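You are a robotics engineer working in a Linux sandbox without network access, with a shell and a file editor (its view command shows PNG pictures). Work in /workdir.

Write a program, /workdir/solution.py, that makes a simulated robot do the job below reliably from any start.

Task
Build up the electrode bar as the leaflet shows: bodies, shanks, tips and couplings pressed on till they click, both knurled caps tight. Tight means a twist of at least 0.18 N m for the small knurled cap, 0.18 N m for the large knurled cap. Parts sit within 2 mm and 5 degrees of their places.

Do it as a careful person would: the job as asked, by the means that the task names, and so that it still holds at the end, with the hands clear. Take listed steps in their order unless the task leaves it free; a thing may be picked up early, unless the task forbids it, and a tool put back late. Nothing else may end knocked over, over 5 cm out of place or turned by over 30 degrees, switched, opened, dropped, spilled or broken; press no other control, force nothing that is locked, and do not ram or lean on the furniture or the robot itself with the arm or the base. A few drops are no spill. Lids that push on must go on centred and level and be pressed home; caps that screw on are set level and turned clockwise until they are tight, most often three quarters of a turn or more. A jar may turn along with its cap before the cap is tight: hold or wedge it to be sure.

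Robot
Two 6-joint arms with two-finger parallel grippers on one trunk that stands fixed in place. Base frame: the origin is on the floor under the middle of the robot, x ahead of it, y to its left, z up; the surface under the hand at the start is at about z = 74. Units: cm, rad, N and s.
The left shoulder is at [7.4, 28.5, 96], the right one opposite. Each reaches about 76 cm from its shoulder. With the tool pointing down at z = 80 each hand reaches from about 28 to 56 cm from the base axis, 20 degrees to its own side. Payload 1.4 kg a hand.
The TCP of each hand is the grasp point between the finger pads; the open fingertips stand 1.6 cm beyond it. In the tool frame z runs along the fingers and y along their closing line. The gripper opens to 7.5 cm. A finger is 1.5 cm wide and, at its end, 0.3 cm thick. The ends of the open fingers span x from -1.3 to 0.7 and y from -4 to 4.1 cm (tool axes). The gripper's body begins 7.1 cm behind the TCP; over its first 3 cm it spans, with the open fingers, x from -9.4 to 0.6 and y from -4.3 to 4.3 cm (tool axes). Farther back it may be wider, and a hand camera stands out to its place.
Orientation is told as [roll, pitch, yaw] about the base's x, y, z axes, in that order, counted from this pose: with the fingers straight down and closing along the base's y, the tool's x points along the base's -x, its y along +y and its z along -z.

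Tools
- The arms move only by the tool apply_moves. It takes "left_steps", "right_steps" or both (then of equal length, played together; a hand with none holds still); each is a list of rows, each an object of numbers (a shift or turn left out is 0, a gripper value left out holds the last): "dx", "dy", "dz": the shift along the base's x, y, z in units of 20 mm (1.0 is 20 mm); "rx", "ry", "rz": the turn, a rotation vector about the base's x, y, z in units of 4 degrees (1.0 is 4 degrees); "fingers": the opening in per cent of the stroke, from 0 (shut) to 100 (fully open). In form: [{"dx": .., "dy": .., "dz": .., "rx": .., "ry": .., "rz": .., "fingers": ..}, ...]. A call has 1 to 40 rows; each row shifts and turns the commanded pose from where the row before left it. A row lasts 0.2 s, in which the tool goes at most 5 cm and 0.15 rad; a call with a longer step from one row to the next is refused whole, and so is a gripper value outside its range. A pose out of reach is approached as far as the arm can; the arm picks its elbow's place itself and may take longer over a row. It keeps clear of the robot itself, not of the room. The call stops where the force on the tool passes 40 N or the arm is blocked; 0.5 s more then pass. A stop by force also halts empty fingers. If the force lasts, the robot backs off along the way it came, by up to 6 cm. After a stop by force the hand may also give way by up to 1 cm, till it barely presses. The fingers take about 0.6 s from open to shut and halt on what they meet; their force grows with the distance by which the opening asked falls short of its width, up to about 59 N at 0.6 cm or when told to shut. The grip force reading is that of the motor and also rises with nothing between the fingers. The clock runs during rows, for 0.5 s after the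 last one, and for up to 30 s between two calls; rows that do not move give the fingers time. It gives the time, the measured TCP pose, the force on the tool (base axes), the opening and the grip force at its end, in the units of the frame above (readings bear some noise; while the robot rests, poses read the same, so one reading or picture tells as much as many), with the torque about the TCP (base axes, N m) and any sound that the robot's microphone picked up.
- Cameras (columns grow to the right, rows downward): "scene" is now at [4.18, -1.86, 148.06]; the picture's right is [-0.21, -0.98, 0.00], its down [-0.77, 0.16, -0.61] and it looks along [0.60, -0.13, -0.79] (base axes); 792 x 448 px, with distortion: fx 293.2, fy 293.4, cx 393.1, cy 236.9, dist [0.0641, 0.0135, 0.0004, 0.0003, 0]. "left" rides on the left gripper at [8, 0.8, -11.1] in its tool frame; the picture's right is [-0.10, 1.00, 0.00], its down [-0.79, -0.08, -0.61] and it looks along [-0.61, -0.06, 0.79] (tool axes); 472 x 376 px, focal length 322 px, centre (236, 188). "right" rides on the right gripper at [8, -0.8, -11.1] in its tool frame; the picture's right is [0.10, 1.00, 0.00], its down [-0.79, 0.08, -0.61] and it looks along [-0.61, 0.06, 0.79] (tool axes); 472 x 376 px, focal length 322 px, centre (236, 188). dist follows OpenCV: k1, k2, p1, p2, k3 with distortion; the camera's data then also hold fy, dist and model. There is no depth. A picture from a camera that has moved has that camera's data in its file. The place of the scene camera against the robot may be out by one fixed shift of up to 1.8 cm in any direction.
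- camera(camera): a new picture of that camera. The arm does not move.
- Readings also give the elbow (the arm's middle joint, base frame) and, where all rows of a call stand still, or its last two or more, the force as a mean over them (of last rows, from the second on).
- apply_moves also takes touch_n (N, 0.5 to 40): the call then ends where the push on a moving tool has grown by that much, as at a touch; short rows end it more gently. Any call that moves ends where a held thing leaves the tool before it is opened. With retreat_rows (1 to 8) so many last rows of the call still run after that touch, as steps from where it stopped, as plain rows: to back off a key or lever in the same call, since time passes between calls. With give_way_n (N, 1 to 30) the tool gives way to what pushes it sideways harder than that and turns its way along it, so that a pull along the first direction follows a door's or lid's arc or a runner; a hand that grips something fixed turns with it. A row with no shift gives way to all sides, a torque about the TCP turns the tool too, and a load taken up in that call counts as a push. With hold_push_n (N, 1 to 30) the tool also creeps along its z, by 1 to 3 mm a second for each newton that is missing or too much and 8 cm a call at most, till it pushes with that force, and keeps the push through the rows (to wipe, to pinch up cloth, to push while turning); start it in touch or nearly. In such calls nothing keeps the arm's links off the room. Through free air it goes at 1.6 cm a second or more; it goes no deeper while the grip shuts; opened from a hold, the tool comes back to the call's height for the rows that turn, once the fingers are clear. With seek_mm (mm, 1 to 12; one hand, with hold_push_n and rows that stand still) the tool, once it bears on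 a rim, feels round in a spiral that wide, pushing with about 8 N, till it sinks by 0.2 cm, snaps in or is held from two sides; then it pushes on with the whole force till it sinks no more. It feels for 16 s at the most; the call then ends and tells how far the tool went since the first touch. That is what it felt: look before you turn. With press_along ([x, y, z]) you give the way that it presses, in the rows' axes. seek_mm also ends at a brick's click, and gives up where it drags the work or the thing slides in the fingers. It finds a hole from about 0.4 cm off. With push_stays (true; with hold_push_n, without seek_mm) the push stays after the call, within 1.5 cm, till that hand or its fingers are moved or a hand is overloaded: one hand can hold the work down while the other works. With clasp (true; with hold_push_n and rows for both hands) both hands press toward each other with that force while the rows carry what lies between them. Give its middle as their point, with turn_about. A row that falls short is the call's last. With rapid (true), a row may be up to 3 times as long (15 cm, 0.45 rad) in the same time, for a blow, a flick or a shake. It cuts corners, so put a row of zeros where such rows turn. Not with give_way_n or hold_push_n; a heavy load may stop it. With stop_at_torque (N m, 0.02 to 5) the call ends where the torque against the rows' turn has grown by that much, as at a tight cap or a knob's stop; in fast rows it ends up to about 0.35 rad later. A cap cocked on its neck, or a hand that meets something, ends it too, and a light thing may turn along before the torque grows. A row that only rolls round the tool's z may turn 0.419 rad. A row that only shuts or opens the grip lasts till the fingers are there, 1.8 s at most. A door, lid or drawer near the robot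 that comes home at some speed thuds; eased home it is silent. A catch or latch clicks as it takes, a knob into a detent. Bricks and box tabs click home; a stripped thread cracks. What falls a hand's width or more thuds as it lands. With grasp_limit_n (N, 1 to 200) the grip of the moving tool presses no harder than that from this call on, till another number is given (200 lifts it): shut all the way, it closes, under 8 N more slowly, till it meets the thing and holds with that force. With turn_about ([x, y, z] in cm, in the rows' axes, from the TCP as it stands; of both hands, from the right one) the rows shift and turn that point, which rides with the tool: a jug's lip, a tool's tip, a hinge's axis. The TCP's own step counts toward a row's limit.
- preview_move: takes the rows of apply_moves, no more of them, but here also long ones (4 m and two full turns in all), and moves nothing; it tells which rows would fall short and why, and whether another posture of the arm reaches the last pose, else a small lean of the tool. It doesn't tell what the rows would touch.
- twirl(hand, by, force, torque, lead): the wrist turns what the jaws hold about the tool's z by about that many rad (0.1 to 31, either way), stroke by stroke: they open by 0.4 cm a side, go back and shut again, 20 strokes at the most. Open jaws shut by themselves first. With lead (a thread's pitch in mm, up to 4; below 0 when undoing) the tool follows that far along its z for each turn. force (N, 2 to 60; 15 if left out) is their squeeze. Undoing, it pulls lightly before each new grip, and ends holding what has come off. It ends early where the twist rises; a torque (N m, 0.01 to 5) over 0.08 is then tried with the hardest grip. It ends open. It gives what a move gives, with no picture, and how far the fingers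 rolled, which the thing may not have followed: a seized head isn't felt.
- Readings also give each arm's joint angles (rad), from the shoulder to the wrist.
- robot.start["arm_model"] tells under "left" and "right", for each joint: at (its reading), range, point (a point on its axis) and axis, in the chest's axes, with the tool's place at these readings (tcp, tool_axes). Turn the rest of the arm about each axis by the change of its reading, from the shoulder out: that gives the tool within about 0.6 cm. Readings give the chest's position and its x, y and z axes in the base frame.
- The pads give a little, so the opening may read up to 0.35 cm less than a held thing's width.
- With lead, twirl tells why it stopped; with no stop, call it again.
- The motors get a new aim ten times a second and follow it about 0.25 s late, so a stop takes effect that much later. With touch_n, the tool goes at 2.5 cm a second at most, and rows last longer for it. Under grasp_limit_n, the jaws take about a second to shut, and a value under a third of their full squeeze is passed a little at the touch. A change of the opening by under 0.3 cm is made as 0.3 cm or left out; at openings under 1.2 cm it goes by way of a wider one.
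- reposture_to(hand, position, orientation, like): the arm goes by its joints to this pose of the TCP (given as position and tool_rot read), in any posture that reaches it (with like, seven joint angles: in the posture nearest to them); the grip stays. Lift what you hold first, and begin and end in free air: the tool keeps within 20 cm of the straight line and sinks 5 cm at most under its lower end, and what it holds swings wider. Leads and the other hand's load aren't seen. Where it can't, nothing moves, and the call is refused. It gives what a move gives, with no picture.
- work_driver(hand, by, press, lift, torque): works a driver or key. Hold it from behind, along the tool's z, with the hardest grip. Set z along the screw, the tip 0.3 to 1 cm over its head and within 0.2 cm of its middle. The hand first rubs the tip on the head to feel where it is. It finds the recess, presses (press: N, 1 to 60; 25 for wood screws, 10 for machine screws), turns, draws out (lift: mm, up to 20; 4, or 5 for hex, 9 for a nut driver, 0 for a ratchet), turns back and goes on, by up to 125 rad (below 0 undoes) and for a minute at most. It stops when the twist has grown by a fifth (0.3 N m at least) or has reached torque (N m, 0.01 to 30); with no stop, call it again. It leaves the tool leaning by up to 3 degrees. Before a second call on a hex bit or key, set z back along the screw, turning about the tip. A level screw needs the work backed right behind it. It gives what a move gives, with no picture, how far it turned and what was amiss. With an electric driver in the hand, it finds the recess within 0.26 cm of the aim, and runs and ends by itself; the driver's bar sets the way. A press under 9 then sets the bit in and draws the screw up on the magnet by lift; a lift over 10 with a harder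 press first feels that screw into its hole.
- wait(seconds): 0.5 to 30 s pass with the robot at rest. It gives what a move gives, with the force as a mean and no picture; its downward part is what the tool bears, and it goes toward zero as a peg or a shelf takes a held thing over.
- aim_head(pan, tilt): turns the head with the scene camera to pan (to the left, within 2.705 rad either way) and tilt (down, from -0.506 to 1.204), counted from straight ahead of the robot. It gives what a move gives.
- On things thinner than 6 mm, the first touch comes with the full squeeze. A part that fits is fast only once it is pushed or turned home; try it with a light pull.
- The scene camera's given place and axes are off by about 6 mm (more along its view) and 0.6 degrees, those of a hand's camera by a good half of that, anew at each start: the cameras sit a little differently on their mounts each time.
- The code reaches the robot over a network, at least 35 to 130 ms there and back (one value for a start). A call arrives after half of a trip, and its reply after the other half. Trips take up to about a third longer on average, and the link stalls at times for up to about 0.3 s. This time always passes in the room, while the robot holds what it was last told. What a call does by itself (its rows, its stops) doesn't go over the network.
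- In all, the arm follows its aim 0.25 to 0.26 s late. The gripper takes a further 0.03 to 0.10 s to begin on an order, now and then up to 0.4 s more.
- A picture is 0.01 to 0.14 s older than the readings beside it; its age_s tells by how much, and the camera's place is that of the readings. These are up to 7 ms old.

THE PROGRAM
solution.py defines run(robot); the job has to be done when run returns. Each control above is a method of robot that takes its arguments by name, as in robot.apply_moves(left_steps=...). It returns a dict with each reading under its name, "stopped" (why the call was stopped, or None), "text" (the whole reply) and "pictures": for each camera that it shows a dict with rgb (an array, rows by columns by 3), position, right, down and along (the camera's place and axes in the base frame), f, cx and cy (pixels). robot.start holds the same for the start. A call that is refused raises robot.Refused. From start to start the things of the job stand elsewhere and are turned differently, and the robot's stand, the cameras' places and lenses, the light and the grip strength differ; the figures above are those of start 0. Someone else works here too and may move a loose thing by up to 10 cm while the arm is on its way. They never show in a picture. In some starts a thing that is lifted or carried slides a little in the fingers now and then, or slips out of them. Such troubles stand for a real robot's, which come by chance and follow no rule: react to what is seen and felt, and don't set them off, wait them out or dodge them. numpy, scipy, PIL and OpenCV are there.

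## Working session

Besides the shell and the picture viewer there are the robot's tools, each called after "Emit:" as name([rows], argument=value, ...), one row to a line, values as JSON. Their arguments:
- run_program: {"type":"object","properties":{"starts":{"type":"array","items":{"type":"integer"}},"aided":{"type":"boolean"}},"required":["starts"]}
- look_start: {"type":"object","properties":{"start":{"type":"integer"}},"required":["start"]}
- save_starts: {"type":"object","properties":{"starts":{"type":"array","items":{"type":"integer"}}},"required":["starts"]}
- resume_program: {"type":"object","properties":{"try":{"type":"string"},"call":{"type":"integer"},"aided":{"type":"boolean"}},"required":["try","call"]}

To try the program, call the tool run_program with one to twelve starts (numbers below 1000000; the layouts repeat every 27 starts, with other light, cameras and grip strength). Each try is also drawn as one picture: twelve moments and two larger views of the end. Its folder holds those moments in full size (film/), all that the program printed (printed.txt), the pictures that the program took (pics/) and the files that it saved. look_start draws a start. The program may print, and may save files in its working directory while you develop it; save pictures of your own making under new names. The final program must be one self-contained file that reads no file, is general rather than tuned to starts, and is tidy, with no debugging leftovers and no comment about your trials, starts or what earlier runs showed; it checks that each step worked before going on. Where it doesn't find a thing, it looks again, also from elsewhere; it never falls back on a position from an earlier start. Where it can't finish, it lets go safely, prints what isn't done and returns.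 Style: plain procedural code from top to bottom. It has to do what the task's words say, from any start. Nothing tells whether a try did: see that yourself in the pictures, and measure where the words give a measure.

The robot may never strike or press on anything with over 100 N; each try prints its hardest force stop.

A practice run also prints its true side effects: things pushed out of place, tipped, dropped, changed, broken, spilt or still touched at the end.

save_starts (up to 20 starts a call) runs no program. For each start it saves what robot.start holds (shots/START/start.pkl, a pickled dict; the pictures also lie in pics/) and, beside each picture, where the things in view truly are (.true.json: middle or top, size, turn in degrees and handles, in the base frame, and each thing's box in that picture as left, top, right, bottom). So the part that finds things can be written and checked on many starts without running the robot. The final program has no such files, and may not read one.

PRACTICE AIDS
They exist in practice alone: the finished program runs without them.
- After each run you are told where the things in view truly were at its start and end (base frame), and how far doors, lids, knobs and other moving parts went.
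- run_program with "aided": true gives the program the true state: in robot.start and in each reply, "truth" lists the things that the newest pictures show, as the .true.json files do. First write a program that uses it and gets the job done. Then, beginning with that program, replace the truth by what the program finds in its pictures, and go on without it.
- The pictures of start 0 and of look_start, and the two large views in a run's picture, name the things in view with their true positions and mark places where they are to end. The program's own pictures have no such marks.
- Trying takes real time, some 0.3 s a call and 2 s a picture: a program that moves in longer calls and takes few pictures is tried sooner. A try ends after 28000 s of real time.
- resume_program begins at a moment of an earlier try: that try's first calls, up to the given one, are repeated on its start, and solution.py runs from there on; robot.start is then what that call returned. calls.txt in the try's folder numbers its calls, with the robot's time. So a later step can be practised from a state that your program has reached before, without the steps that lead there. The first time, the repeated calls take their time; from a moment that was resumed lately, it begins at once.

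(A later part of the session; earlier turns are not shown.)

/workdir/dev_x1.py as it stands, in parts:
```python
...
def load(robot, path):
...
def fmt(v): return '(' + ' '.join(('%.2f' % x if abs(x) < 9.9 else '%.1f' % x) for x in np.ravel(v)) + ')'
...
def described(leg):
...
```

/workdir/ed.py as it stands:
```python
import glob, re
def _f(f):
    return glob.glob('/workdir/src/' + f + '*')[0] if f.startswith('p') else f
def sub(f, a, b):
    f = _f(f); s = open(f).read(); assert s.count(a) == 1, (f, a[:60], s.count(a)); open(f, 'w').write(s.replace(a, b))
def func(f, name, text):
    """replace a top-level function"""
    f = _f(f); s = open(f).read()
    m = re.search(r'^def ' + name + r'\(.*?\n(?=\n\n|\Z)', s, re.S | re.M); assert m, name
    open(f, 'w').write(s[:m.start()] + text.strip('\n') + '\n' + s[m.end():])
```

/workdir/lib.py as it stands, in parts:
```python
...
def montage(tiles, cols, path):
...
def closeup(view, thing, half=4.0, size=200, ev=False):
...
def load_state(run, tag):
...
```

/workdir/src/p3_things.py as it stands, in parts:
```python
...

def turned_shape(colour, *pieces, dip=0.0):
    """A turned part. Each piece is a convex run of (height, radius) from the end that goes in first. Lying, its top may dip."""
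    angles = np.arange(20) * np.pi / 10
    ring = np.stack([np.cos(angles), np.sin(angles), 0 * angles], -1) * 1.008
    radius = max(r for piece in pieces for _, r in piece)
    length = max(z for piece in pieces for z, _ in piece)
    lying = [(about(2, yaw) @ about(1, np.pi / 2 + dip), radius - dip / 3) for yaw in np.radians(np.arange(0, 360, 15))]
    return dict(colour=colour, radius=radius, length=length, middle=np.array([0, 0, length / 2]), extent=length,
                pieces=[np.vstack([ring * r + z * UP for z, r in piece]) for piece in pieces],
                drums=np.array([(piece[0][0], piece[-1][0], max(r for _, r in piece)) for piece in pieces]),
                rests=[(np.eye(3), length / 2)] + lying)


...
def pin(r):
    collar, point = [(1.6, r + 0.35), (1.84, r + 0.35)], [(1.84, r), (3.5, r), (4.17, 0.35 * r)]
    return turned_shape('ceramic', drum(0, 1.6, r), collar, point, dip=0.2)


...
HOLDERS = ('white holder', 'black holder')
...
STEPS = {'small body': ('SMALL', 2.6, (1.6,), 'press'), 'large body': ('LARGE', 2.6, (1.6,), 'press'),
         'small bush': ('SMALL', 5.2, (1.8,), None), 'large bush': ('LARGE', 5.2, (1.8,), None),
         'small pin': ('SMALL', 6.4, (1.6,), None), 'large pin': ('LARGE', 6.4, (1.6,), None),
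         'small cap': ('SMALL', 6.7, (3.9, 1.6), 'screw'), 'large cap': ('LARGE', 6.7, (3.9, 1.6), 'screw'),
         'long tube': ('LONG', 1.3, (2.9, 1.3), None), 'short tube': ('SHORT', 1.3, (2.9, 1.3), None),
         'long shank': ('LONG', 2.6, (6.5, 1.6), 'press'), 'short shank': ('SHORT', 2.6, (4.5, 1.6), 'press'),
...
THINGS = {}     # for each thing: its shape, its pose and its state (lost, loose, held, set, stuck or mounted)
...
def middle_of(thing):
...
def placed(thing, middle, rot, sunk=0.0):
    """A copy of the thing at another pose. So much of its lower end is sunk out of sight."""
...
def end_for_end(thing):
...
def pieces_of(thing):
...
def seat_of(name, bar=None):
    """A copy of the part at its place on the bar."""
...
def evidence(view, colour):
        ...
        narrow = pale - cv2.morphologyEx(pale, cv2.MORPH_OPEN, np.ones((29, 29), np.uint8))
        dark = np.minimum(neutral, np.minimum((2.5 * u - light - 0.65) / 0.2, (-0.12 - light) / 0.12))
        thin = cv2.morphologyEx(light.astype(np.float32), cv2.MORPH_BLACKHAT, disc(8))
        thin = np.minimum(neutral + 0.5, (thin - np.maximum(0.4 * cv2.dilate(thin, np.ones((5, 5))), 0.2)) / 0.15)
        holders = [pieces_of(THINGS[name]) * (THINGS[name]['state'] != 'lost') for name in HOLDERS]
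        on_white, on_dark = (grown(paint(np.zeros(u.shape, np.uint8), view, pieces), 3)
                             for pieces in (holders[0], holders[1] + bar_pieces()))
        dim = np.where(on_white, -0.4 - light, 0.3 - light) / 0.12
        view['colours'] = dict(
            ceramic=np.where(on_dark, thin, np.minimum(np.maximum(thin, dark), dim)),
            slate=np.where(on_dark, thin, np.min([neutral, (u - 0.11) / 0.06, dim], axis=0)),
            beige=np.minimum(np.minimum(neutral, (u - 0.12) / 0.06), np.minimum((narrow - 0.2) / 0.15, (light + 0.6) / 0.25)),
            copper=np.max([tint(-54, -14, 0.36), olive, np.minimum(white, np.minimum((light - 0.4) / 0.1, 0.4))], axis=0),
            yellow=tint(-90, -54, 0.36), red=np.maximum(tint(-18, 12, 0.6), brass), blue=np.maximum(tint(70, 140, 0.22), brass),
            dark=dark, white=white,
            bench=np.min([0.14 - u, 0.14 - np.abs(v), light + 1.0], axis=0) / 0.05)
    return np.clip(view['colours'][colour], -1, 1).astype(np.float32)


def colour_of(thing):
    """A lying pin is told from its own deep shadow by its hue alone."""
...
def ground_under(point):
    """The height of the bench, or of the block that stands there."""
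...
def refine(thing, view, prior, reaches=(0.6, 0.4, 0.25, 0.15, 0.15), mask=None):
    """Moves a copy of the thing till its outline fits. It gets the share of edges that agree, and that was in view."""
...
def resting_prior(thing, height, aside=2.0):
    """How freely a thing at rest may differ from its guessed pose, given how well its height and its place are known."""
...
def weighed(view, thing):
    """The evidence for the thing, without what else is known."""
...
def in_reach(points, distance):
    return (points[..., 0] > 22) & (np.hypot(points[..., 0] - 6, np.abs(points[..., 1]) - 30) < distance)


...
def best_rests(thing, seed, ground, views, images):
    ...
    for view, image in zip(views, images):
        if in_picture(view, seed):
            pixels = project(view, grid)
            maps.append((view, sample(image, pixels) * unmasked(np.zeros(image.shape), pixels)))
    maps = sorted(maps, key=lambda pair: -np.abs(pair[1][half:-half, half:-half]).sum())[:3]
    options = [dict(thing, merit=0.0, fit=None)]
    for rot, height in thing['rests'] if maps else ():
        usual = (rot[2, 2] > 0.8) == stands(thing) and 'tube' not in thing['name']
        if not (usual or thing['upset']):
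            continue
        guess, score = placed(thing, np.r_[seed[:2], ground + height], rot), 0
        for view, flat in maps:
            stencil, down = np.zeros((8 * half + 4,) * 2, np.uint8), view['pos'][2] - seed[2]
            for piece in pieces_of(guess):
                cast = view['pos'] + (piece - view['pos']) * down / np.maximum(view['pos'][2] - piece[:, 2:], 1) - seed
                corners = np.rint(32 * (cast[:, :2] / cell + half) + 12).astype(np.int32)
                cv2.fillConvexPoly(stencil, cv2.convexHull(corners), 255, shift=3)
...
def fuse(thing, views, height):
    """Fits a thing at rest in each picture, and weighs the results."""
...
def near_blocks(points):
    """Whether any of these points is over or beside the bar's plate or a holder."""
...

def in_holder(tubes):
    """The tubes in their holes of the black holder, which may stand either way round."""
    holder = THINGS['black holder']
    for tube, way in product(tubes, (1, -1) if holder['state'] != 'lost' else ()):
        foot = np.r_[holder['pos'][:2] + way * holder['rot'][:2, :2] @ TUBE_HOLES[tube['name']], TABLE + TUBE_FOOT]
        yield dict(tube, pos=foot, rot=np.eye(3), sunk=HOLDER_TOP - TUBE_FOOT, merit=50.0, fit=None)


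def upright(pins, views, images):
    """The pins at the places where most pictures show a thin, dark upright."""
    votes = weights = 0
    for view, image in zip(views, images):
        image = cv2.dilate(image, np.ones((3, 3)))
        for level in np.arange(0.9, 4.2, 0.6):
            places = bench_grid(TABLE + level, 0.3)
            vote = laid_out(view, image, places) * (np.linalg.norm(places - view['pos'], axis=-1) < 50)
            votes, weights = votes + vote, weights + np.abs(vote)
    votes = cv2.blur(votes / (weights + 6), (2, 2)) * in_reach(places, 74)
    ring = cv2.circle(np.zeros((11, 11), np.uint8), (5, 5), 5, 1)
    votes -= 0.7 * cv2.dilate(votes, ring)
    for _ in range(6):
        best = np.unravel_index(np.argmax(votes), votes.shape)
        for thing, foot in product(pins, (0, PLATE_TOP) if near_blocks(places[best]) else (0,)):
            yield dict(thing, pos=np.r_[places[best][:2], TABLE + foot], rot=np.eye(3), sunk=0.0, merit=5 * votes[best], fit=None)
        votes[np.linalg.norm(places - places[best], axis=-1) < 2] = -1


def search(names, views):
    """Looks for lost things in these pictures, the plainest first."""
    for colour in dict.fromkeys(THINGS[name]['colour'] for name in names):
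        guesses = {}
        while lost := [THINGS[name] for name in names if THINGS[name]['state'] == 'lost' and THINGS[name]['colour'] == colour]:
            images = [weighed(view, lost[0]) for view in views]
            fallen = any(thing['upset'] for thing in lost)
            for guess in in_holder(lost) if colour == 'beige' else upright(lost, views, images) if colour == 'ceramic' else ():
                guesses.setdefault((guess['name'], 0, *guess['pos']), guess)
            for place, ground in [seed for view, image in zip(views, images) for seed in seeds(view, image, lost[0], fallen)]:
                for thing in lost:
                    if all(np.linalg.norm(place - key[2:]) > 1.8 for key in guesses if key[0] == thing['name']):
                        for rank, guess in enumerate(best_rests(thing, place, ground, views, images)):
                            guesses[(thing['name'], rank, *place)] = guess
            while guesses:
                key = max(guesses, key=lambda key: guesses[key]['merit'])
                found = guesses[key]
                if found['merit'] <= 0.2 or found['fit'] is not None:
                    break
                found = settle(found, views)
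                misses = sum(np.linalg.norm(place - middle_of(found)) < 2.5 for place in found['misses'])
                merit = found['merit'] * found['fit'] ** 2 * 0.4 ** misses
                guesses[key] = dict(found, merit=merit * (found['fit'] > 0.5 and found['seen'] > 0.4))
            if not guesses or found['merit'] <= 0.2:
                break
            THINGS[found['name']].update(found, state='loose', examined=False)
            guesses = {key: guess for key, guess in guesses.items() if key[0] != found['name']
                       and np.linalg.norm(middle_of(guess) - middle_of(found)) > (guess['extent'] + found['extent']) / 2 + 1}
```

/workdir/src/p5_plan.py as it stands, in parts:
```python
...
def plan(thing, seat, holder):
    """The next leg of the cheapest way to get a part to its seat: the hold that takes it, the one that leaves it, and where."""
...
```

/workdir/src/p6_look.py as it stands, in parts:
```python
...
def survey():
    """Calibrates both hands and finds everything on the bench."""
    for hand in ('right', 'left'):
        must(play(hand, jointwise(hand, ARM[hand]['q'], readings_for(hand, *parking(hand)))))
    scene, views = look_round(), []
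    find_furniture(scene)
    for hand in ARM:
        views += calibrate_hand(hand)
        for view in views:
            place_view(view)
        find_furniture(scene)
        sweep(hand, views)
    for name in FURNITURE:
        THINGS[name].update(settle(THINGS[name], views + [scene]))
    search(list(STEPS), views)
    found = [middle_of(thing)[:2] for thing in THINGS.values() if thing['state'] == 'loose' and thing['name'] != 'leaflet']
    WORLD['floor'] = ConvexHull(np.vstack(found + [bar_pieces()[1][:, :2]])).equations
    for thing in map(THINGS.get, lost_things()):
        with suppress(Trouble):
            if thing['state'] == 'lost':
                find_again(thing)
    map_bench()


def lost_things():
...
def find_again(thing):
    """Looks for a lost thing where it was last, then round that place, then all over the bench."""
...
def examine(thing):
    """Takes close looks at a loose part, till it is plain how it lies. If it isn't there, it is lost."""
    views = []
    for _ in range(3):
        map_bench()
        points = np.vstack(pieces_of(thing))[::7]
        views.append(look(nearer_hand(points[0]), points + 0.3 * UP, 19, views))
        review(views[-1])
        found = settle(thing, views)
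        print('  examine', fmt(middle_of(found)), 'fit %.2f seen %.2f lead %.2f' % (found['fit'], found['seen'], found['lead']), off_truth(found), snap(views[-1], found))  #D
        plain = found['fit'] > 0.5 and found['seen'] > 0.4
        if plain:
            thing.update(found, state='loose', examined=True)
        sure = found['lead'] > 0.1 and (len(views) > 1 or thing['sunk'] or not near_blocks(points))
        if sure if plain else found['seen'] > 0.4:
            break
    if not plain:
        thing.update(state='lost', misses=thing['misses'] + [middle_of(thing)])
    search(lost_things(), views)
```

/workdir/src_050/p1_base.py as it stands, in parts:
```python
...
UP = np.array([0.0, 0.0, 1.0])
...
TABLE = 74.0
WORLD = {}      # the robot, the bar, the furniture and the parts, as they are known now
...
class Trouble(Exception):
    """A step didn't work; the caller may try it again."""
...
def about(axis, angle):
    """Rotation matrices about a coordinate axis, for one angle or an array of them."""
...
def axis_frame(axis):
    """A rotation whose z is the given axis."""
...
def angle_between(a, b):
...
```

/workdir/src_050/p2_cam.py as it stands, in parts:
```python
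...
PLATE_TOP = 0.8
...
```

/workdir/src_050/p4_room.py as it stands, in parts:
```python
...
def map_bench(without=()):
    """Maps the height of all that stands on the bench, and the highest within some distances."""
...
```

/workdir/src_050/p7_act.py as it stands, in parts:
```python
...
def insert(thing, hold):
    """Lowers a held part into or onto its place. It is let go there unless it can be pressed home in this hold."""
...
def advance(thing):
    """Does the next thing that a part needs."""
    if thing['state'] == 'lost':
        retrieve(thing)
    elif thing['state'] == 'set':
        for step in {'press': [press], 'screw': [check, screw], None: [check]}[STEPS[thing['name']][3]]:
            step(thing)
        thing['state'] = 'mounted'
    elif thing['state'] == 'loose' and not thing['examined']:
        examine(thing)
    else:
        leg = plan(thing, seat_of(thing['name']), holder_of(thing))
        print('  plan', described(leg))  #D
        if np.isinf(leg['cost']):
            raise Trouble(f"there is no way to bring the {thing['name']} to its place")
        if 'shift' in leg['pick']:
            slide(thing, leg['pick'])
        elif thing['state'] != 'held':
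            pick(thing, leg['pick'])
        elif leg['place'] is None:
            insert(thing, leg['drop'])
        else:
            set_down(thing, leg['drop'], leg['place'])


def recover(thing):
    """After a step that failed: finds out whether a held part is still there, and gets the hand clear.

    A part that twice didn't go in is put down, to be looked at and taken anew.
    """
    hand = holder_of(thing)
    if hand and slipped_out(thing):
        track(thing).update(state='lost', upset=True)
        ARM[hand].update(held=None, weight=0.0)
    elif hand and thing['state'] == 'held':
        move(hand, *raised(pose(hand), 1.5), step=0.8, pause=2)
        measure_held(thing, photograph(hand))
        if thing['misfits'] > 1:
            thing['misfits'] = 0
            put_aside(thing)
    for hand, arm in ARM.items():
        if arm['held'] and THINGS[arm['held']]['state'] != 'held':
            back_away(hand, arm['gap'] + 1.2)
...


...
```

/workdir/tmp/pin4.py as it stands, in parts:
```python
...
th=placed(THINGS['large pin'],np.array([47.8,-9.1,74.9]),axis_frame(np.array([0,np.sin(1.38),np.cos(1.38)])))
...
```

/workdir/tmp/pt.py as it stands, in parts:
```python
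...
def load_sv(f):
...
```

View /workdir/tmp/m.png

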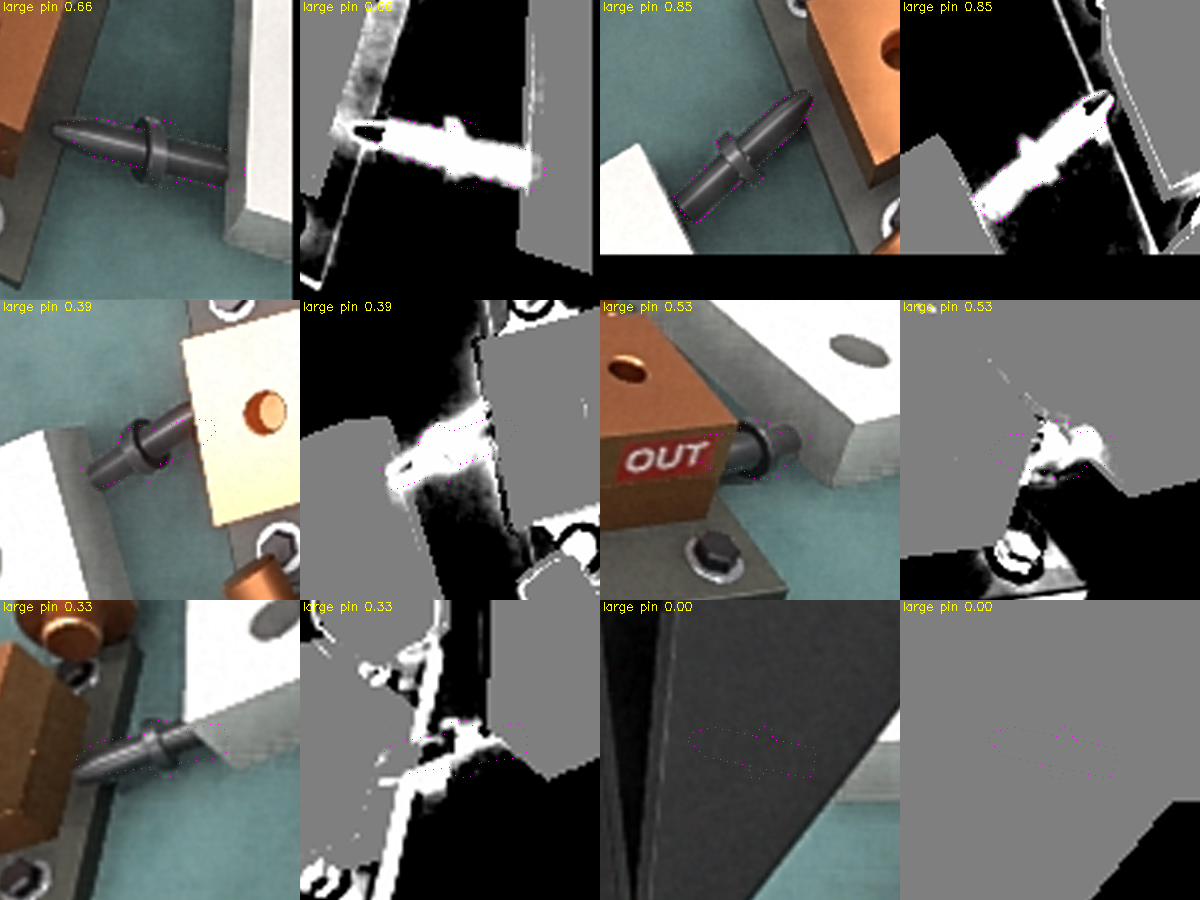

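```bash
cd /workdir && grep -n "rests'\]" src/*.py | cut -c1-170; python3 - <<'E'
from ed import *
sub('p3','''def turned_shape(colour, *pieces, dip=0.0):
    """A turned part. Each piece is a convex run of (height, radius) from the end that goes in first. Lying, its top may dip."""''',
'''def turned_shape(colour, *pieces, dips=(0.0,)):
    """A turned part. Each piece is a convex run of (height, radius) from the end that goes in first. Lying, its top may dip."""''')
sub('p3',"""    lying = [(about(2, yaw) @ about(1, np.pi / 2 + dip), radius - dip / 3) for yaw in np.radians(np.arange(0, 360, 15))]
""","""    yaws = np.radians(np.arange(0, 360, 15))
    lying = [(about(2, yaw) @ about(1, np.pi / 2 + dip), radius - dip / 3) for dip in dips for yaw in yaws]
""")
sub('p3',"collar, point, dip=0.2)","collar, point, dips=(-0.2, 0.2))")
sub('p3',"""        if not (usual or thing['upset']):""","""        if not (usual or thing['upset'] or 'pin' in thing['name']):""")
sub('p3','''def upright(pins, views, images):
    """The pins at the places where most pictures show a thin, dark upright."""
    votes = weights = 0
    for view, image in zip(views, images):
        image = cv2.dilate(image, np.ones((3, 3)))
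''','''def upright(pins, views):
    """The pins at the places where most pictures show a thin, dark upright."""
    votes = weights = 0
    for view in views:
        image = cv2.dilate(weighed(view, dict(pins[0], rot=np.eye(3))), np.ones((3, 3)))
''')
sub('p3',"upright(lost, views, images)","upright(lost, views)")
sub('p3',"images = [weighed(view, lost[0]) for view in views]","images = [weighed(view, dict(lost[0], rot=lost[0]['rests'][-1][0])) for view in views]")
E
python3 tmp/pt.py
```

```text
src/p3_things.py:301:        place = at_height(view, np.array([columns @ weights, rows @ weights]) / weights.sum(), ground + thing['rests'][-1][1])
src/p3_things.py:320:    for rot, height in thing['rests'] if maps else ():
src/p5_plan.py:185:    rests = [(rot, height, 3.0 * stands(thing)) for rot, height in thing['rests'][1::2]]
047_start59 [' e0.2 t0 fit 0.87 seen 0.80 m2.0', 'WRONG e47.5 t101 fit 0.80 seen 0.42 m1.4'] 24s
047_start62 ['WRONG e30.7 t78 fit 0.62 seen 0.56 m0.6', ' e0.2 t0 fit 0.99 seen 1.00 m2.6'] 25s
048_start86 [' e0.2 t0 fit 0.84 seen 0.89 m2.1', 'WRONG e47.8 t102 fit 0.70 seen 0.51 m1.0'] 27s
051_start23 [' e0.3 t0 fit 0.98 seen 1.00 m3.1', 'WRONG e39.1 t102 fit 0.66 seen 0.43 m1.0'] 27s
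051_start50 [' e0.4 t0 fit 0.97 seen 1.00 m2.9', 'WRONG e38.9 t101 fit 0.85 seen 0.42 m1.7'] 27s
44 bad 5 time 20.3 fits [0.75 0.97 0.99 0.8  0.95 0.98]
```

```bash
cd /workdir && cat > tmp/pt2.py <<'E'
import sys; sys.path.insert(0,'/workdir'); 
exec(open('/workdir/tmp/pt.py').read().split("if __name__")[0])
views,T=load_sv(f'tmp/sv/{sys.argv[1]}.pkl')
import lib
old=lib.settle; tiles=[]
def spy(th,views):
    f=old(th,views); print('  settle',th['name'],fmt(middle_of(th)),'tilt %.0f merit %.2f ->'%(np.degrees(angle_between(th['rot'][:,2],UP)),th['merit']),fmt(middle_of(f)),'fit %.2f seen %.2f'%(f['fit'],f['seen']))
    if len(tiles)<24:
        v=max(views,key=lambda v:(lambda r:r['seen']*r['fit'])(refine(f,v,resting_prior(f,.1)))); tiles.extend([closeup(v,f,4,180),closeup(v,f,4,180,True)])
    return f
lib.settle=spy
olds=lib.seeds; S=[]
def spys(*a):
    r=list(olds(*a)); S.extend(p for p,g in r); return r
lib.seeds=spys
search(['small pin','large pin'],views)
print(len(S),[fmt(p) for p in S if np.linalg.norm(p[:2]-[47.8,-9.1])<4][:12])
montage(tiles,8,'tmp/m.png')
E
python3 tmp/pt2.py 051_start23 | head -40
```

```text
  settle large pin (24.2 -13.6 76.1) tilt 0 merit 4.25 -> (24.2 -13.6 76.1) fit 0.00 seen 1.00
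  settle large pin (21.0 16.8 76.1) tilt 0 merit 3.79 -> (21.0 16.8 76.1) fit 0.09 seen 1.00
  settle large pin (75.4 -40.4 76.1) tilt 0 merit 3.52 -> (75.4 -40.4 76.1) fit 0.02 seen 1.00
  settle large pin (24.1 4.57 76.1) tilt 0 merit 3.49 -> (24.1 4.57 76.1) fit 0.02 seen 1.00
  settle large pin (24.3 56.7 76.1) tilt 0 merit 3.41 -> (24.3 56.7 76.1) fit 0.03 seen 1.00
  settle large pin (74.8 -40.9 76.1) tilt 0 merit 3.36 -> (74.8 -40.9 76.1) fit 0.11 seen 1.00
  settle small pin (66.4 -30.4 76.1) tilt 0 merit 3.27 -> (66.3 -30.7 76.1) fit 0.98 seen 1.00
  settle large pin (66.4 -30.4 76.1) tilt 0 merit 3.27 -> (66.3 -30.8 76.1) fit 0.50 seen 1.00
  settle large pin (24.1 4.57 74.9) tilt 79 merit 3.16 -> (24.1 4.57 74.9) fit 0.01 seen 1.00
  settle large pin (75.0 -41.0 76.1) tilt 0 merit 3.16 -> (75.0 -41.0 76.1) fit 0.11 seen 1.00
  settle large pin (21.4 -14.8 74.9) tilt 79 merit 3.16 -> (21.4 -14.8 74.9) fit 0.06 seen 1.00
  settle large pin (77.0 -40.4 74.9) tilt 79 merit 3.15 -> (77.0 -40.4 74.9) fit 0.00 seen 1.00
  settle large pin (76.0 -41.2 74.9) tilt 79 merit 3.15 -> (76.0 -41.2 74.9) fit 0.06 seen 1.00
  settle large pin (20.2 -14.0 74.9) tilt 79 merit 3.14 -> (20.2 -14.0 74.9) fit 0.04 seen 1.00
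  settle large pin (24.8 55.3 76.1) tilt 0 merit 3.42 -> (24.8 55.3 76.1) fit 0.00 seen 1.00
  settle large pin (75.8 -42.3 74.9) tilt 79 merit 3.12 -> (75.8 -42.3 74.9) fit 0.19 seen 1.00
  settle large pin (22.2 -14.0 74.8) tilt 101 merit 3.12 -> (22.2 -14.0 74.8) fit 0.05 seen 1.00
  settle large pin (75.7 -53.5 74.9) tilt 79 merit 3.11 -> (75.7 -53.5 74.9) fit 0.06 seen 1.00
  settle large pin (24.7 5.37 74.9) tilt 79 merit 3.10 -> (24.7 5.37 74.9) fit 0.01 seen 1.00
  settle large pin (21.6 16.8 74.9) tilt 79 merit 3.09 -> (21.6 16.8 74.9) fit 0.00 seen 1.00
  settle large pin (76.4 -40.4 74.9) tilt 79 merit 3.07 -> (76.4 -40.4 74.9) fit 0.02 seen 1.00
  settle large pin (65.8 -62.9 74.9) tilt 79 merit 3.06 -> (65.8 -62.9 74.9) fit 0.00 seen 1.00
  settle large pin (21.0 16.8 74.8) tilt 101 merit 3.06 -> (21.0 16.8 74.8) fit 0.00 seen 1.00
  settle large pin (74.6 -41.2 74.9) tilt 79 merit 3.05 -> (74.6 -41.2 74.9) fit 0.36 seen 1.00
  settle large pin (25.7 -21.0 74.9) tilt 79 merit 3.05 -> (25.7 -21.0 74.9) fit 0.10 seen 1.00
  settle large pin (24.1 3.57 74.9) tilt 79 merit 3.00 -> (24.1 3.57 74.9) fit 0.00 seen 1.00
  settle large pin (75.7 -53.3 76.1) tilt 0 merit 2.99 -> (75.7 -53.3 76.1) fit 0.03 seen 1.00
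  settle large pin (74.8 -41.5 74.9) tilt 79 merit 2.99 -> (74.8 -41.5 74.9) fit 0.30 seen 1.00
  settle large pin (21.0 16.8 74.9) tilt 79 merit 2.98 -> (21.0 16.8 74.9) fit 0.00 seen 1.00
  settle large pin (52.5 -52.6 74.8) tilt 101 merit 2.97 -> (52.5 -52.6 74.8) fit 0.33 seen 1.00
  settle large pin (47.9 -52.4 74.9) tilt 79 merit 2.97 -> (47.9 -52.4 74.9) fit 0.30 seen 1.00
  settle large pin (76.4 -40.4 74.8) tilt 101 merit 2.97 -> (76.4 -40.4 74.8) fit 0.10 seen 1.00
  settle large pin (25.7 -21.0 74.9) tilt 79 merit 2.95 -> (25.7 -21.0 74.9) fit 0.08 seen 1.00
  settle large pin (26.1 -21.0 74.9) tilt 79 merit 2.94 -> (26.1 -21.0 74.9) fit 0.08 seen 1.00
  settle large pin (25.4 55.3 74.8) tilt 101 merit 2.92 -> (25.4 55.3 74.8) fit 0.07 seen 1.00
  settle large pin (24.9 57.1 74.8) tilt 101 merit 2.91 -> (24.9 57.1 74.8) fit 0.07 seen 1.00
  settle large pin (65.4 -62.9 74.9) tilt 79 merit 2.88 -> (65.4 -62.9 74.9) fit 0.00 seen 1.00
  settle large pin (24.4 57.7 74.9) tilt 79 merit 2.88 -> (24.4 57.7 74.9) fit 0.07 seen 1.00
  settle large pin (75.6 -42.3 74.9) tilt 79 merit 2.88 -> (75.6 -42.3 74.9) fit 0.16 seen 1.00
  settle large pin (26.3 -18.8 76.1) tilt 0 merit 2.87 -> (26.3 -18.8 76.1) fit 0.12 seen 1.00
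```

View /workdir/tmp/m.png

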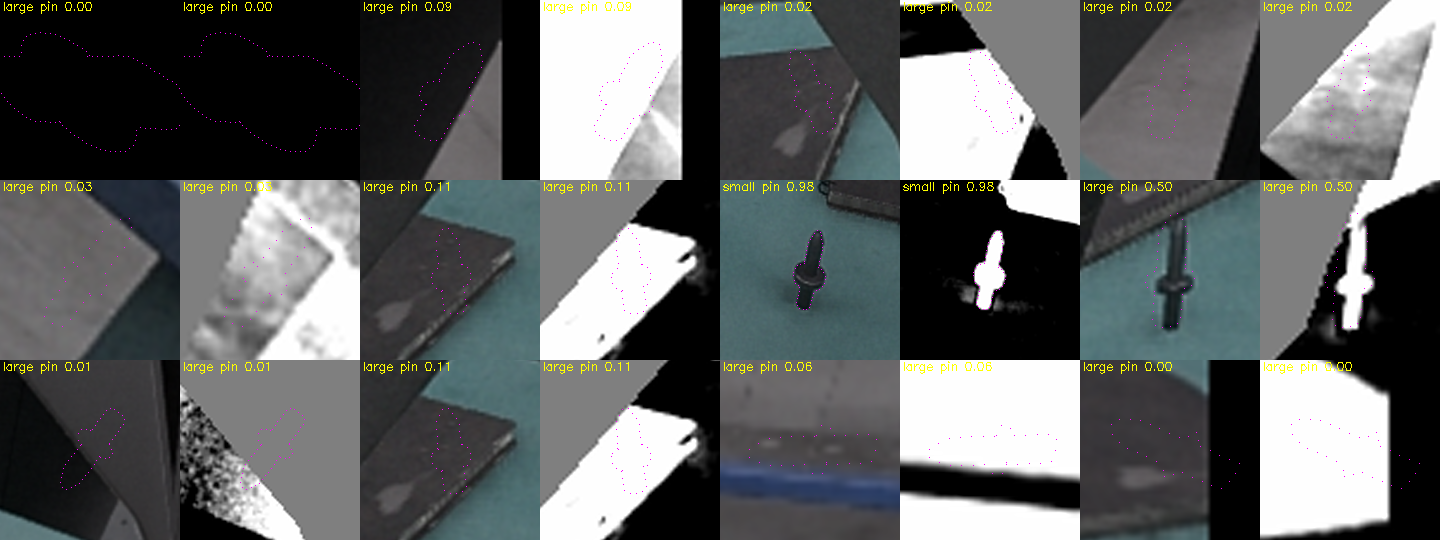

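```bash
cd /workdir && python3 - <<'E'
from ed import *
sub('p3',"""        view['colours'] = dict(
            ceramic""","""        slate = np.min([neutral, (u - 0.11) / 0.06, dim], axis=0).astype(np.float32)
        slate = np.minimum(slate, -cv2.morphologyEx(slate * (on_dark == 0) - on_dark, cv2.MORPH_OPEN, np.ones((29, 29))))
        view['colours'] = dict(
            ceramic""")
sub('p3',"slate=np.where(on_dark, thin, np.min([neutral, (u - 0.11) / 0.06, dim], axis=0)),","slate=np.where(on_dark, thin, slate),")
E
sed -i 's/f=old(th,views); print/f=old(th,views)\n    if f["fit"]<.45 and np.linalg.norm(middle_of(f)[:2]-[47.8,-9.1])>2.5: N[0]+=1; return f\n    print/; s/^old=lib.settle/N=[0];old=lib.settle/; s/^print(len(S)/print(N,len(S)/' tmp/pt2.py; grep -n "def paint" -A12 src/p2*; grep -n "def grown" -A3 src/p2*;  python3 tmp/pt2.py 051_start23 | head -60
```

```text
74:def paint(mask, view, pieces, value=1):
75-    """Fills the outlines of convex pieces, each given by its corners. What lies behind the camera is cut off."""
76-    for piece in pieces:
77-        depth = (piece - view['pos']) @ view['rot'][:, 2] - 2
78-        front, back = np.nonzero(np.outer(depth > 0, depth <= 0))
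79-        cuts = piece[front] + (piece[back] - piece[front]) * (depth[front] / (depth[front] - depth[back]))[:, None]
80-        if (depth > 0).any():
81-            corners = np.rint(8 * project(view, np.vstack([piece[depth > 0], cuts]))).astype(np.int32)
82-            cv2.fillConvexPoly(mask, cv2.convexHull(corners), value, shift=3)
83-    return mask
84-
85-
86-def disc(radius):
90:def grown(mask, pixels):
91-    return cv2.dilate(mask, disc(pixels))
92-
93-
  settle small pin (66.4 -30.4 76.1) tilt 0 merit 3.27 -> (66.3 -30.7 76.1) fit 0.98 seen 1.00
  settle large pin (66.4 -30.4 76.1) tilt 0 merit 3.27 -> (66.3 -30.8 76.1) fit 0.50 seen 1.00
  settle large pin (21.9 62.9 74.9) tilt 79 merit 2.56 -> (22.1 62.8 74.9) fit 0.53 seen 1.00
  settle large pin (54.0 30.1 74.8) tilt 101 merit 2.39 -> (53.6 29.6 74.8) fit 0.66 seen 0.43
  settle large pin (52.9 29.7 74.8) tilt 101 merit 2.32 -> (53.0 29.7 74.7) fit 0.62 seen 0.61
  settle large pin (50.9 30.1 74.9) tilt 79 merit 2.11 -> (50.9 30.1 74.9) fit 0.78 seen 0.22
  settle large pin (52.3 29.8 74.9) tilt 79 merit 2.06 -> (52.3 29.6 74.8) fit 0.54 seen 0.71
  settle large pin (74.4 -43.1 74.8) tilt 101 merit 2.01 -> (74.3 -43.1 74.8) fit 0.46 seen 1.00
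  settle large pin (55.0 30.1 74.8) tilt 101 merit 1.99 -> (55.5 29.9 74.8) fit 0.57 seen 0.33
  settle large pin (22.1 63.7 74.8) tilt 101 merit 1.99 -> (22.0 63.5 74.8) fit 0.47 seen 1.00
  settle large pin (52.9 29.5 74.9) tilt 79 merit 1.98 -> (52.7 29.7 74.6) fit 0.60 seen 0.54
  settle large pin (74.4 -43.0 74.8) tilt 101 merit 1.95 -> (74.4 -43.1 74.8) fit 0.48 seen 1.00
  settle large pin (47.8 -8.50 76.1) tilt 0 merit 1.82 -> (48.1 -8.40 76.1) fit 0.32 seen 1.00
  settle large pin (47.8 -8.96 74.9) tilt 79 merit 1.78 -> (47.7 -8.90 74.9) fit 0.63 seen 1.00
  settle large pin (52.1 30.4 74.8) tilt 101 merit 1.76 -> (52.3 30.1 74.8) fit 0.60 seen 0.39
  settle large pin (47.9 -9.05 74.9) tilt 79 merit 1.75 -> (47.7 -8.90 74.9) fit 0.65 seen 1.00
  settle large pin (53.8 30.5 74.8) tilt 101 merit 1.74 -> (53.8 30.5 74.8) fit 0.50 seen 0.19
  settle large pin (51.1 29.8 74.9) tilt 79 merit 1.73 -> (51.3 29.9 74.8) fit 0.61 seen 0.32
  settle large pin (43.0 30.2 74.9) tilt 79 merit 1.73 -> (42.8 29.8 74.9) fit 0.45 seen 0.31
  settle large pin (42.2 37.1 74.8) tilt 101 merit 1.69 -> (42.0 37.2 75.6) fit 0.73 seen 0.38
  settle large pin (42.2 36.1 74.8) tilt 101 merit 1.66 -> (42.1 36.4 74.8) fit 0.67 seen 0.38
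  settle large pin (75.2 -44.3 74.8) tilt 101 merit 1.65 -> (75.1 -44.4 74.8) fit 0.51 seen 1.00
  settle large pin (56.6 29.9 74.8) tilt 101 merit 1.64 -> (56.4 29.6 75.6) fit 0.64 seen 0.45
  settle large pin (75.2 -44.2 74.8) tilt 101 merit 1.63 -> (75.1 -44.4 74.8) fit 0.52 seen 1.00
  settle large pin (50.7 30.0 74.9) tilt 79 merit 1.61 -> (50.7 30.0 74.9) fit 0.62 seen 0.19
  settle large pin (54.1 -4.00 76.1) tilt 0 merit 1.59 -> (53.8 -4.54 76.1) fit 0.66 seen 0.40
  settle large pin (44.8 30.3 74.9) tilt 79 merit 1.56 -> (44.8 30.3 74.9) fit 0.60 seen 0.19
  settle large pin (42.4 30.7 74.9) tilt 79 merit 1.48 -> (42.6 30.9 74.9) fit 0.51 seen 0.34
  settle large pin (43.6 31.1 74.9) tilt 79 merit 1.46 -> (43.6 31.1 75.7) fit 0.64 seen 0.24
  settle large pin (46.4 30.1 74.9) tilt 79 merit 1.44 -> (46.4 30.1 74.9) fit 0.63 seen 0.28
  settle large pin (56.3 39.6 74.8) tilt 101 merit 1.35 -> (56.4 39.5 74.8) fit 0.69 seen 0.43
  settle large pin (42.6 35.3 74.8) tilt 101 merit 1.32 -> (42.6 35.3 74.8) fit 0.48 seen 0.30
  settle large pin (42.4 37.9 74.8) tilt 101 merit 1.30 -> (42.3 38.0 74.8) fit 0.58 seen 0.35
  settle large pin (56.5 39.5 74.8) tilt 101 merit 1.23 -> (56.3 39.4 74.8) fit 0.83 seen 0.39
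  settle large pin (42.7 31.7 74.9) tilt 79 merit 1.22 -> (42.7 31.7 74.9) fit 0.55 seen 0.23
  settle large pin (56.6 39.5 74.8) tilt 101 merit 1.22 -> (56.4 39.4 74.8) fit 0.78 seen 0.39
  settle large pin (54.9 29.7 74.8) tilt 101 merit 1.17 -> (54.9 29.7 74.6) fit 0.65 seen 0.60
  settle large pin (56.9 29.9 74.8) tilt 101 merit 1.06 -> (57.4 29.9 74.8) fit 0.66 seen 0.34
[38] 400 ['(48.3 -10.1 74.6)', '(48.2 -9.59 74.6)', '(47.8 -9.33 74.6)', '(47.9 -9.35 74.6)', '(48.2 -10.2 74.6)', '(47.6 -8.54 74.6)', '(46.5 -7.25 74.6)', '(48.1 -10.0 74.8)', '(48.1 -9.55 74.8)', '(47.9 -9.33 74.8)', '(48.0 -9.27 74.8)', '(48.0 -10.0 74.8)']
```

View /workdir/tmp/m.png

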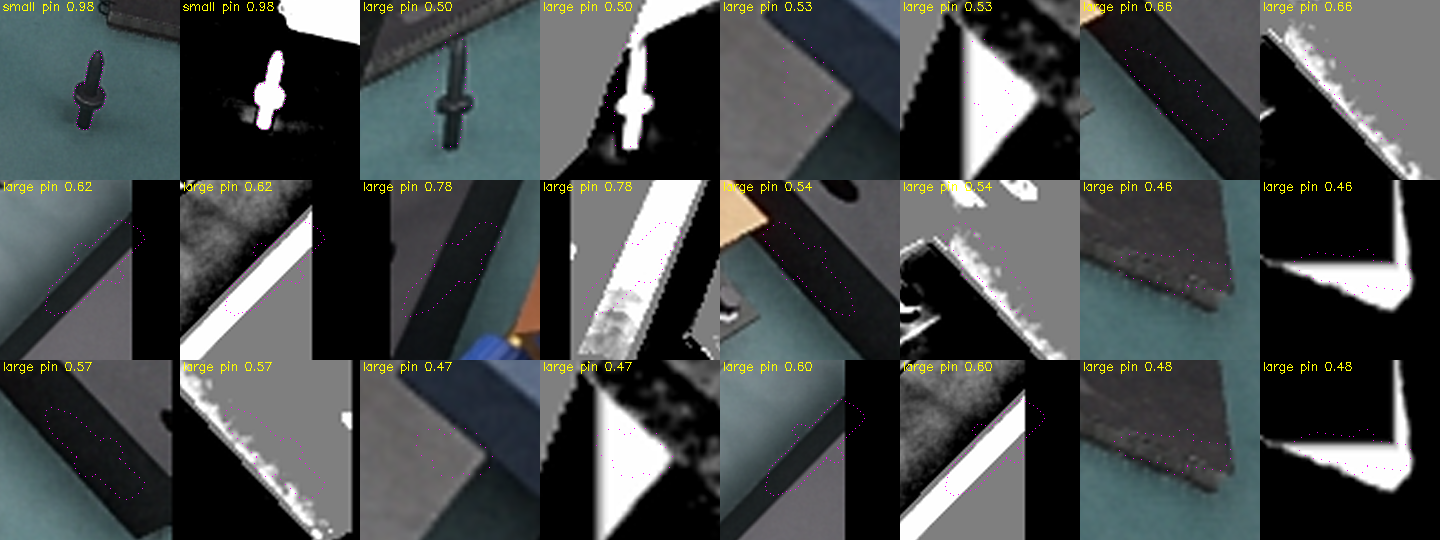

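```bash
cd /workdir && python3 - <<'E'
from ed import *
sub('p3',"""        slate = np.minimum(slate, -cv2.morphologyEx(slate * (on_dark == 0) - on_dark, cv2.MORPH_OPEN, np.ones((29, 29))))
""","""        wide = cv2.dilate(cv2.erode(np.where(on_dark, -1, slate), np.ones((25, 25))), np.ones((49, 49)))
""")
sub('p3',"slate=np.where(on_dark, thin, slate),","slate=np.where(on_dark, thin, np.minimum(slate, -wide)),")
sub('p3',"""                guesses[key] = dict(found, merit=merit * (found['fit'] > 0.5 and found['seen'] > 0.4))
""","""                guesses[key] = dict(found, merit=merit * plain(found))
""")
sub('p3',"""def in_holder(tubes):""",'''def plain(thing):
    """Whether a thing that was fitted is likely to be there. A shadow beside another thing may pass for half a pin."""
    outside = middle_of(thing)[2] > ground_under(middle_of(thing)) or thing['name'] in HOLDERS
    return outside and thing['fit'] > 0.5 and thing['seen'] > (0.65 if 'pin' in thing['name'] else 0.4)


def in_holder(tubes):''')
sub('p3',"""    return (points[..., 0] > 22) & (np.hypot(points[..., 0] - 6, np.abs(points[..., 1]) - 30) < distance)
""","""    x, y = points[..., 0], points[..., 1]
    return (x > 22) & (np.abs(y - WORLD['bar'][0][1]) < 53) & (np.hypot(x - 6, np.abs(y) - 30) < distance)
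""")
sub('p6',"""        plain = found['fit'] > 0.5 and found['seen'] > 0.4
        if plain:
""","""        if plain(found):
""")
sub('p6',"""        if sure if plain else found['seen'] > 0.4:
            break
    if not plain:
""","""        if sure if plain(found) else found['fit'] <= 0.5 and found['seen'] > 0.4:
            break
    if not plain(found):
""")
E
python3 tmp/pt.py;  python3 tmp/pt.py -v start23 start50 start62 start59
```

```text
047_start62 ['WRONG e33.7 t79 fit 0.58 seen 0.85 m0.3', ' e0.2 t0 fit 0.99 seen 1.00 m2.6'] 26s
051_start50 [' e0.4 t0 fit 0.97 seen 1.00 m2.9', 'WRONG e0.6 t101 fit 0.63 seen 0.84 m0.8'] 26s
44 bad 2 time 17.4 fits [0.75 0.97 0.99 0.77 0.95 0.98]
047_start59 [' e0.2 t0 fit 0.87 seen 0.80 m2.0', ' e0.1 t0 fit 0.51 seen 1.00 m0.5'] 25s
047_start62 ['WRONG e33.7 t79 fit 0.58 seen 0.85 m0.3', ' e0.2 t0 fit 0.99 seen 1.00 m2.6'] 26s
051_start23 [' e0.3 t0 fit 0.98 seen 1.00 m3.1', ' e0.2 t80 fit 0.65 seen 1.00 m0.7'] 23s
051_start50 [' e0.4 t0 fit 0.97 seen 1.00 m2.9', 'WRONG e0.6 t101 fit 0.63 seen 0.84 m0.8'] 28s
4 bad 2 time 25.4 fits [0.67 0.92 0.97 0.54 0.64 0.88]
```

```bash
cd /workdir && python3 - <<'E'
from ed import *
func('p3','settle','''
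def seesawed(thing):
    """The thing as it is and, if it is a lying pin, tipped the other way over its collar."""
    return [thing] + [placed(thing, middle_of(thing), axis_frame(thing['rot'][:, 2] * [1, 1, -1]))] * (colour_of(thing) == 'slate')


def settle(thing, views):
    """Refines a thing that was just found. It may stand or lie on a block, and lie either way round."""
    along = thing['pos'] + np.outer(np.linspace(0, 2, 5), thing['rot'] @ thing['middle'])
    guesses, height = [thing], 0.05
    if 'drums' in thing and not thing['sunk'] and near_blocks(along):
        foot = np.vstack(pieces_of(thing))[:, 2].min() - TABLE
        guesses += [dict(thing, pos=thing['pos'] + (level - foot) * UP) for level in (0, PLATE_TOP) if abs(level - foot) > 0.2]
        height = 0.3

    def best_of(poses):
        return max((fuse(tipped, views, height) for guess in poses for tipped in seesawed(guess)), key=lambda guess: guess['fit'])

    found = dict(best_of(guesses), lead=1.0)
    has_ends = thing['colour'] in ('copper', 'ceramic', 'red', 'blue')
    if has_ends and abs(thing['rot'][2, 2]) < 0.5 or thing['upset'] and 'cap' in thing['name']:
        back = best_of([end_for_end(found)])
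        found = dict(back if back['fit'] > found['fit'] else found, lead=abs(back['fit'] - found['fit']))
    return found
''')
sub('p6',"""    for thing in map(THINGS.get, lost_things()):
        with suppress(Trouble):
            if thing['state'] == 'lost':
                find_again(thing)
    map_bench()
""","""    for thing, _ in product(map(THINGS.get, [*HOLDERS, *STEPS]), range(4)):
        with suppress(Trouble):
            if thing['state'] == 'lost' and WORLD['sweeps'] < 2:
                find_again(thing)
            elif thing['state'] == 'loose' and thing['name'] in STEPS and thing['fit'] < 0.66 and not thing['examined']:
                examine(thing)
    map_bench()
""")
sub('p7',"""        if np.isinf(leg['cost']):
            raise Trouble(f"there is no way""","""        if np.isinf(leg['cost']):
            thing.update(examined=False, misfits=2 * (thing['state'] == 'held'))
            raise Trouble(f"there is no way""")
sub('p7',"""    A part that twice didn't go in is put down, to be looked at and taken anew.""","""    A part that twice didn't go in, or that can't go on in its hold, is put down, to be looked at and taken anew.""")
E
python3 tmp/pt.py -v start23 start50; cat > tmp/pl2.py <<'E'
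import sys,time; sys.path.insert(0,'/workdir')
from lib import *
for run in ('051_start23','051_start50'):
    load_state(run,'small pin'); th=THINGS['large pin']
    th.update(placed(th,np.array([47.8,-9.1,74.9]),axis_frame(np.array([0,np.sin(1.38),np.cos(1.38)]))),state='loose')
    for k in range(5):
        t=time.time(); leg=plan(th,seat_of(th['name']),None); print('   ',described(leg),time.time()-t, leg['place'] and fmt(leg['place']['rot'][:,2]))
        if leg['place'] is None: break
        th.update(pos=leg['place']['pos'],rot=leg['place']['rot'],state='loose')
E
python3 tmp/pl2.py; cat > tmp/fits.py <<'E'
import sys; sys.path.insert(0,'/workdir')
from lib import *
import collections
C=collections.Counter(); n=0
for f in sorted(glob.glob('tmp/sv/*.pkl')):
    views,T,w,a,t=pickle.load(open(f,'rb')); n+=1
    for name in STEPS:
        if (t[name].get('fit') or 0)<.66: C[name]+=1
print(n,C)
E
python3 tmp/fits.py
```

```text
051_start23 [' e0.3 t0 fit 0.98 seen 1.00 m3.1', ' e0.2 t80 fit 0.65 seen 1.00 m0.7'] 28s
051_start50 [' e0.4 t0 fit 0.97 seen 1.00 m2.9', ' e0.6 t91 fit 0.65 seen 0.81 m0.9'] 31s
2 bad 0 time 29.5 fits [0.97 0.97 0.98 0.65 0.65 0.65]
  bred rate_grips left cost 1.1 reach 0.68 room 0.38 depth 0.60 width 1.7 (-93.5 7.88 19.6) (2.62 -0.11 0.60)
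  bred rate_grips right cost 0.5 reach 2.67 room 0.38 depth 0.51 width 1.7 (90.4 27.1 -2.48) (2.40 -0.10 0.51)
    9.5 r snan l2.4 c0.5 yaw92 -> l s0 l4.0 c2.3 yaw-140  7.87051248550415 None
  bred rate_grips left cost 1.1 reach 1.10 room 0.38 depth 0.51 width 1.7 (-93.9 12.0 19.9) (2.52 -0.01 0.58)
  bred rate_grips right cost 0.9 reach 2.28 room 0.38 depth 0.51 width 1.7 (91.2 31.7 -7.89) (2.57 -0.01 0.60)
    9.9 r snan l2.6 c0.9 yaw96 -> l s0 l4.0 c2.3 yaw-140  7.543811559677124 None
44 Counter({'long tube': 4, 'large pin': 3, 'small pin': 2, 'second tip': 2, 'short tube': 1, 'small bush': 1, 'large bush': 1})
```

```bash
cd /workdir && python3 dig.py 051_start25 'small bush' -v | cut -c1-170 | head -70
```

```text
left 4 (-0.33 0.81 -0.28 -3.68 -0.13 0.32) (0.08 -0.60) (8.26 0.89 -10.8)
right 4 (-0.54 0.70 -0.07 0.50 -0.43 -1.33) (0.02 -0.52) (7.78 -0.75 -11.0)
bar (48.2 -0.95 74.0) (0.00 0.00 -0.14) lost []
== small bush t 303.0
  examine (37.7 0.68 75.4) fit 1.00 seen 1.00 lead 1.00 T[0.19 0.08 0.01 t0/0] #188
  plan 1.8 l s-12 l2.0 c0.0 yaw-149 -> l s-12 l2.0 c1.8 yaw80 
  take 1.00 0.91 (-0.07 -0.08 0.04) T[0.12 -0.01 0.05 t0/0] #192
  #195 shut 1.36 err (-0.05 -0.07 -0.11) 0.2deg gap 1.25
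  held 0.75 (-0.02 -0.05 0.00) -0.4deg T[0.05 0.02 -0.02 t0/0] #197 
  plan 4.6 l sinf l0.0 c0.0 yaw71 -> l sinf l0.0 c0.0 yaw-150 (39.0 -3.00 75.4)
  held 0.76 (-0.01 -0.00 0.01) 0.0deg T[0.13 0.09 -0.01 t0/1] #200 
  #202 down err (0.02 -0.06 -0.02) 0.2deg gap 1.25
  examine (39.0 -3.00 75.4) fit 1.00 seen 1.00 lead 1.00 T[0.10 0.10 0.00 t0/0] #210
  plan 1.8 l s-12 l2.0 c0.0 yaw-150 -> l s-12 l2.0 c1.8 yaw80 
  take 1.00 1.00 (0.04 -0.09 -0.00) T[0.14 0.01 -0.00 t0/0] #214
  #217 shut 1.36 err (-0.07 0.04 -0.14) 0.4deg gap 1.25
  held 0.79 (-0.05 -0.05 -0.04) -0.5deg T[0.05 0.03 0.01 t0/1] #219 
  plan 4.6 l sinf l0.0 c0.0 yaw60 -> l sinf l0.0 c0.0 yaw-150 (39.0 -3.00 75.4)
  held 0.78 (0.00 -0.00 -0.01) -0.1deg T[0.08 0.06 0.09 t0/1] #222 
  #224 down err (-0.04 0.07 -0.03) 0.4deg gap 1.25
  examine (39.1 -3.08 75.4) fit 1.00 seen 1.00 lead 1.00 T[0.20 -0.08 0.00 t0/0] #231
  plan 1.8 l s-12 l2.0 c0.0 yaw-149 -> l s-12 l2.0 c1.8 yaw80 
  take 0.91 0.92 (-0.12 0.03 -0.02) T[0.08 -0.06 -0.02 t0/0] #235
  #239 shut 1.36 err (-0.00 0.02 -0.12) 0.1deg gap 1.25
  held 0.63 (-0.02 -0.02 -0.05) 0.5deg T[0.06 -0.01 -0.06 t1/0] #241 
  plan 4.6 l sinf l0.0 c0.0 yaw-128 -> l sinf l0.0 c0.0 yaw-150 (39.0 -3.00 75.4)
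  held 0.65 (-0.00 -0.00 0.01) 0.0deg T[0.07 0.06 0.01 t0/1] #244 
  #246 down err (-0.04 -0.10 -0.04) 0.2deg gap 1.25
  examine (39.0 -3.01 75.4) fit 1.00 seen 1.00 lead 1.00 T[0.08 -0.01 0.00 t0/0] #253
  plan 1.8 l s-12 l2.0 c0.0 yaw-149 -> l s-12 l2.0 c1.8 yaw80 
  take 1.00 0.88 (-0.02 -0.01 -0.01) T[0.06 -0.02 -0.01 t0/0] #257
  #260 shut 1.36 err (-0.09 -0.03 -0.17) 0.4deg gap 1.25
  held 0.70 (-0.02 -0.02 0.04) -0.0deg T[0.01 0.04 -0.22 t0/0] #262 
  plan 1.8 l sinf l0.0 c0.0 yaw61 -> l sinf l0.0 c1.8 yaw80 
  seat (-0.09 -0.16 -0.01) (-0.14 0.15)
  held 0.72 (-0.01 0.02 -0.04) 1.9deg T[0.08 -0.05 -0.04 t2/1] #265 
  pecks@1.8 n=30 last (-0.25 0.48) h 1.73 1.74 1.64 1.72 1.74 1.72 1.67 1.71 1.73 1.75 1.73 1.73 1.73 1.73 1.80 1.73 1.75 1.75 1.73 1.75 1.75 1.73 1.74 1.75 1.72 1.74 1.7
  TROUBLE the small bush doesn't go in 475
  held 0.70 (-0.02 -0.02 0.06) -1.1deg T[0.16 0.17 -0.06 t1/3] #477 
  plan 1.8 l sinf l0.0 c0.9 yaw-150 -> l sinf l0.0 c1.8 yaw-140 
  seat (0.01 -0.05 0.01) (-0.29 0.01)
  held 0.78 (0.01 0.00 -0.00) 0.2deg T[0.08 -0.00 -0.13 t0/2] #481 
  pecks@1.8 n=3 last (0.01 0.07) h 1.60 1.67 0.77
  in (-0.04 0.01 0.48) F (1.60 -2.90 5.10)
  left T[0.17 0.05 -0.01 t0/0]
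  over (0.67 1.00 0.79 0.61 0.60 0.54 0.52 0.51) 1.00 (-0.01 -0.02 0.01) T[0.17 0.05 -0.01 t0/0] #503
```

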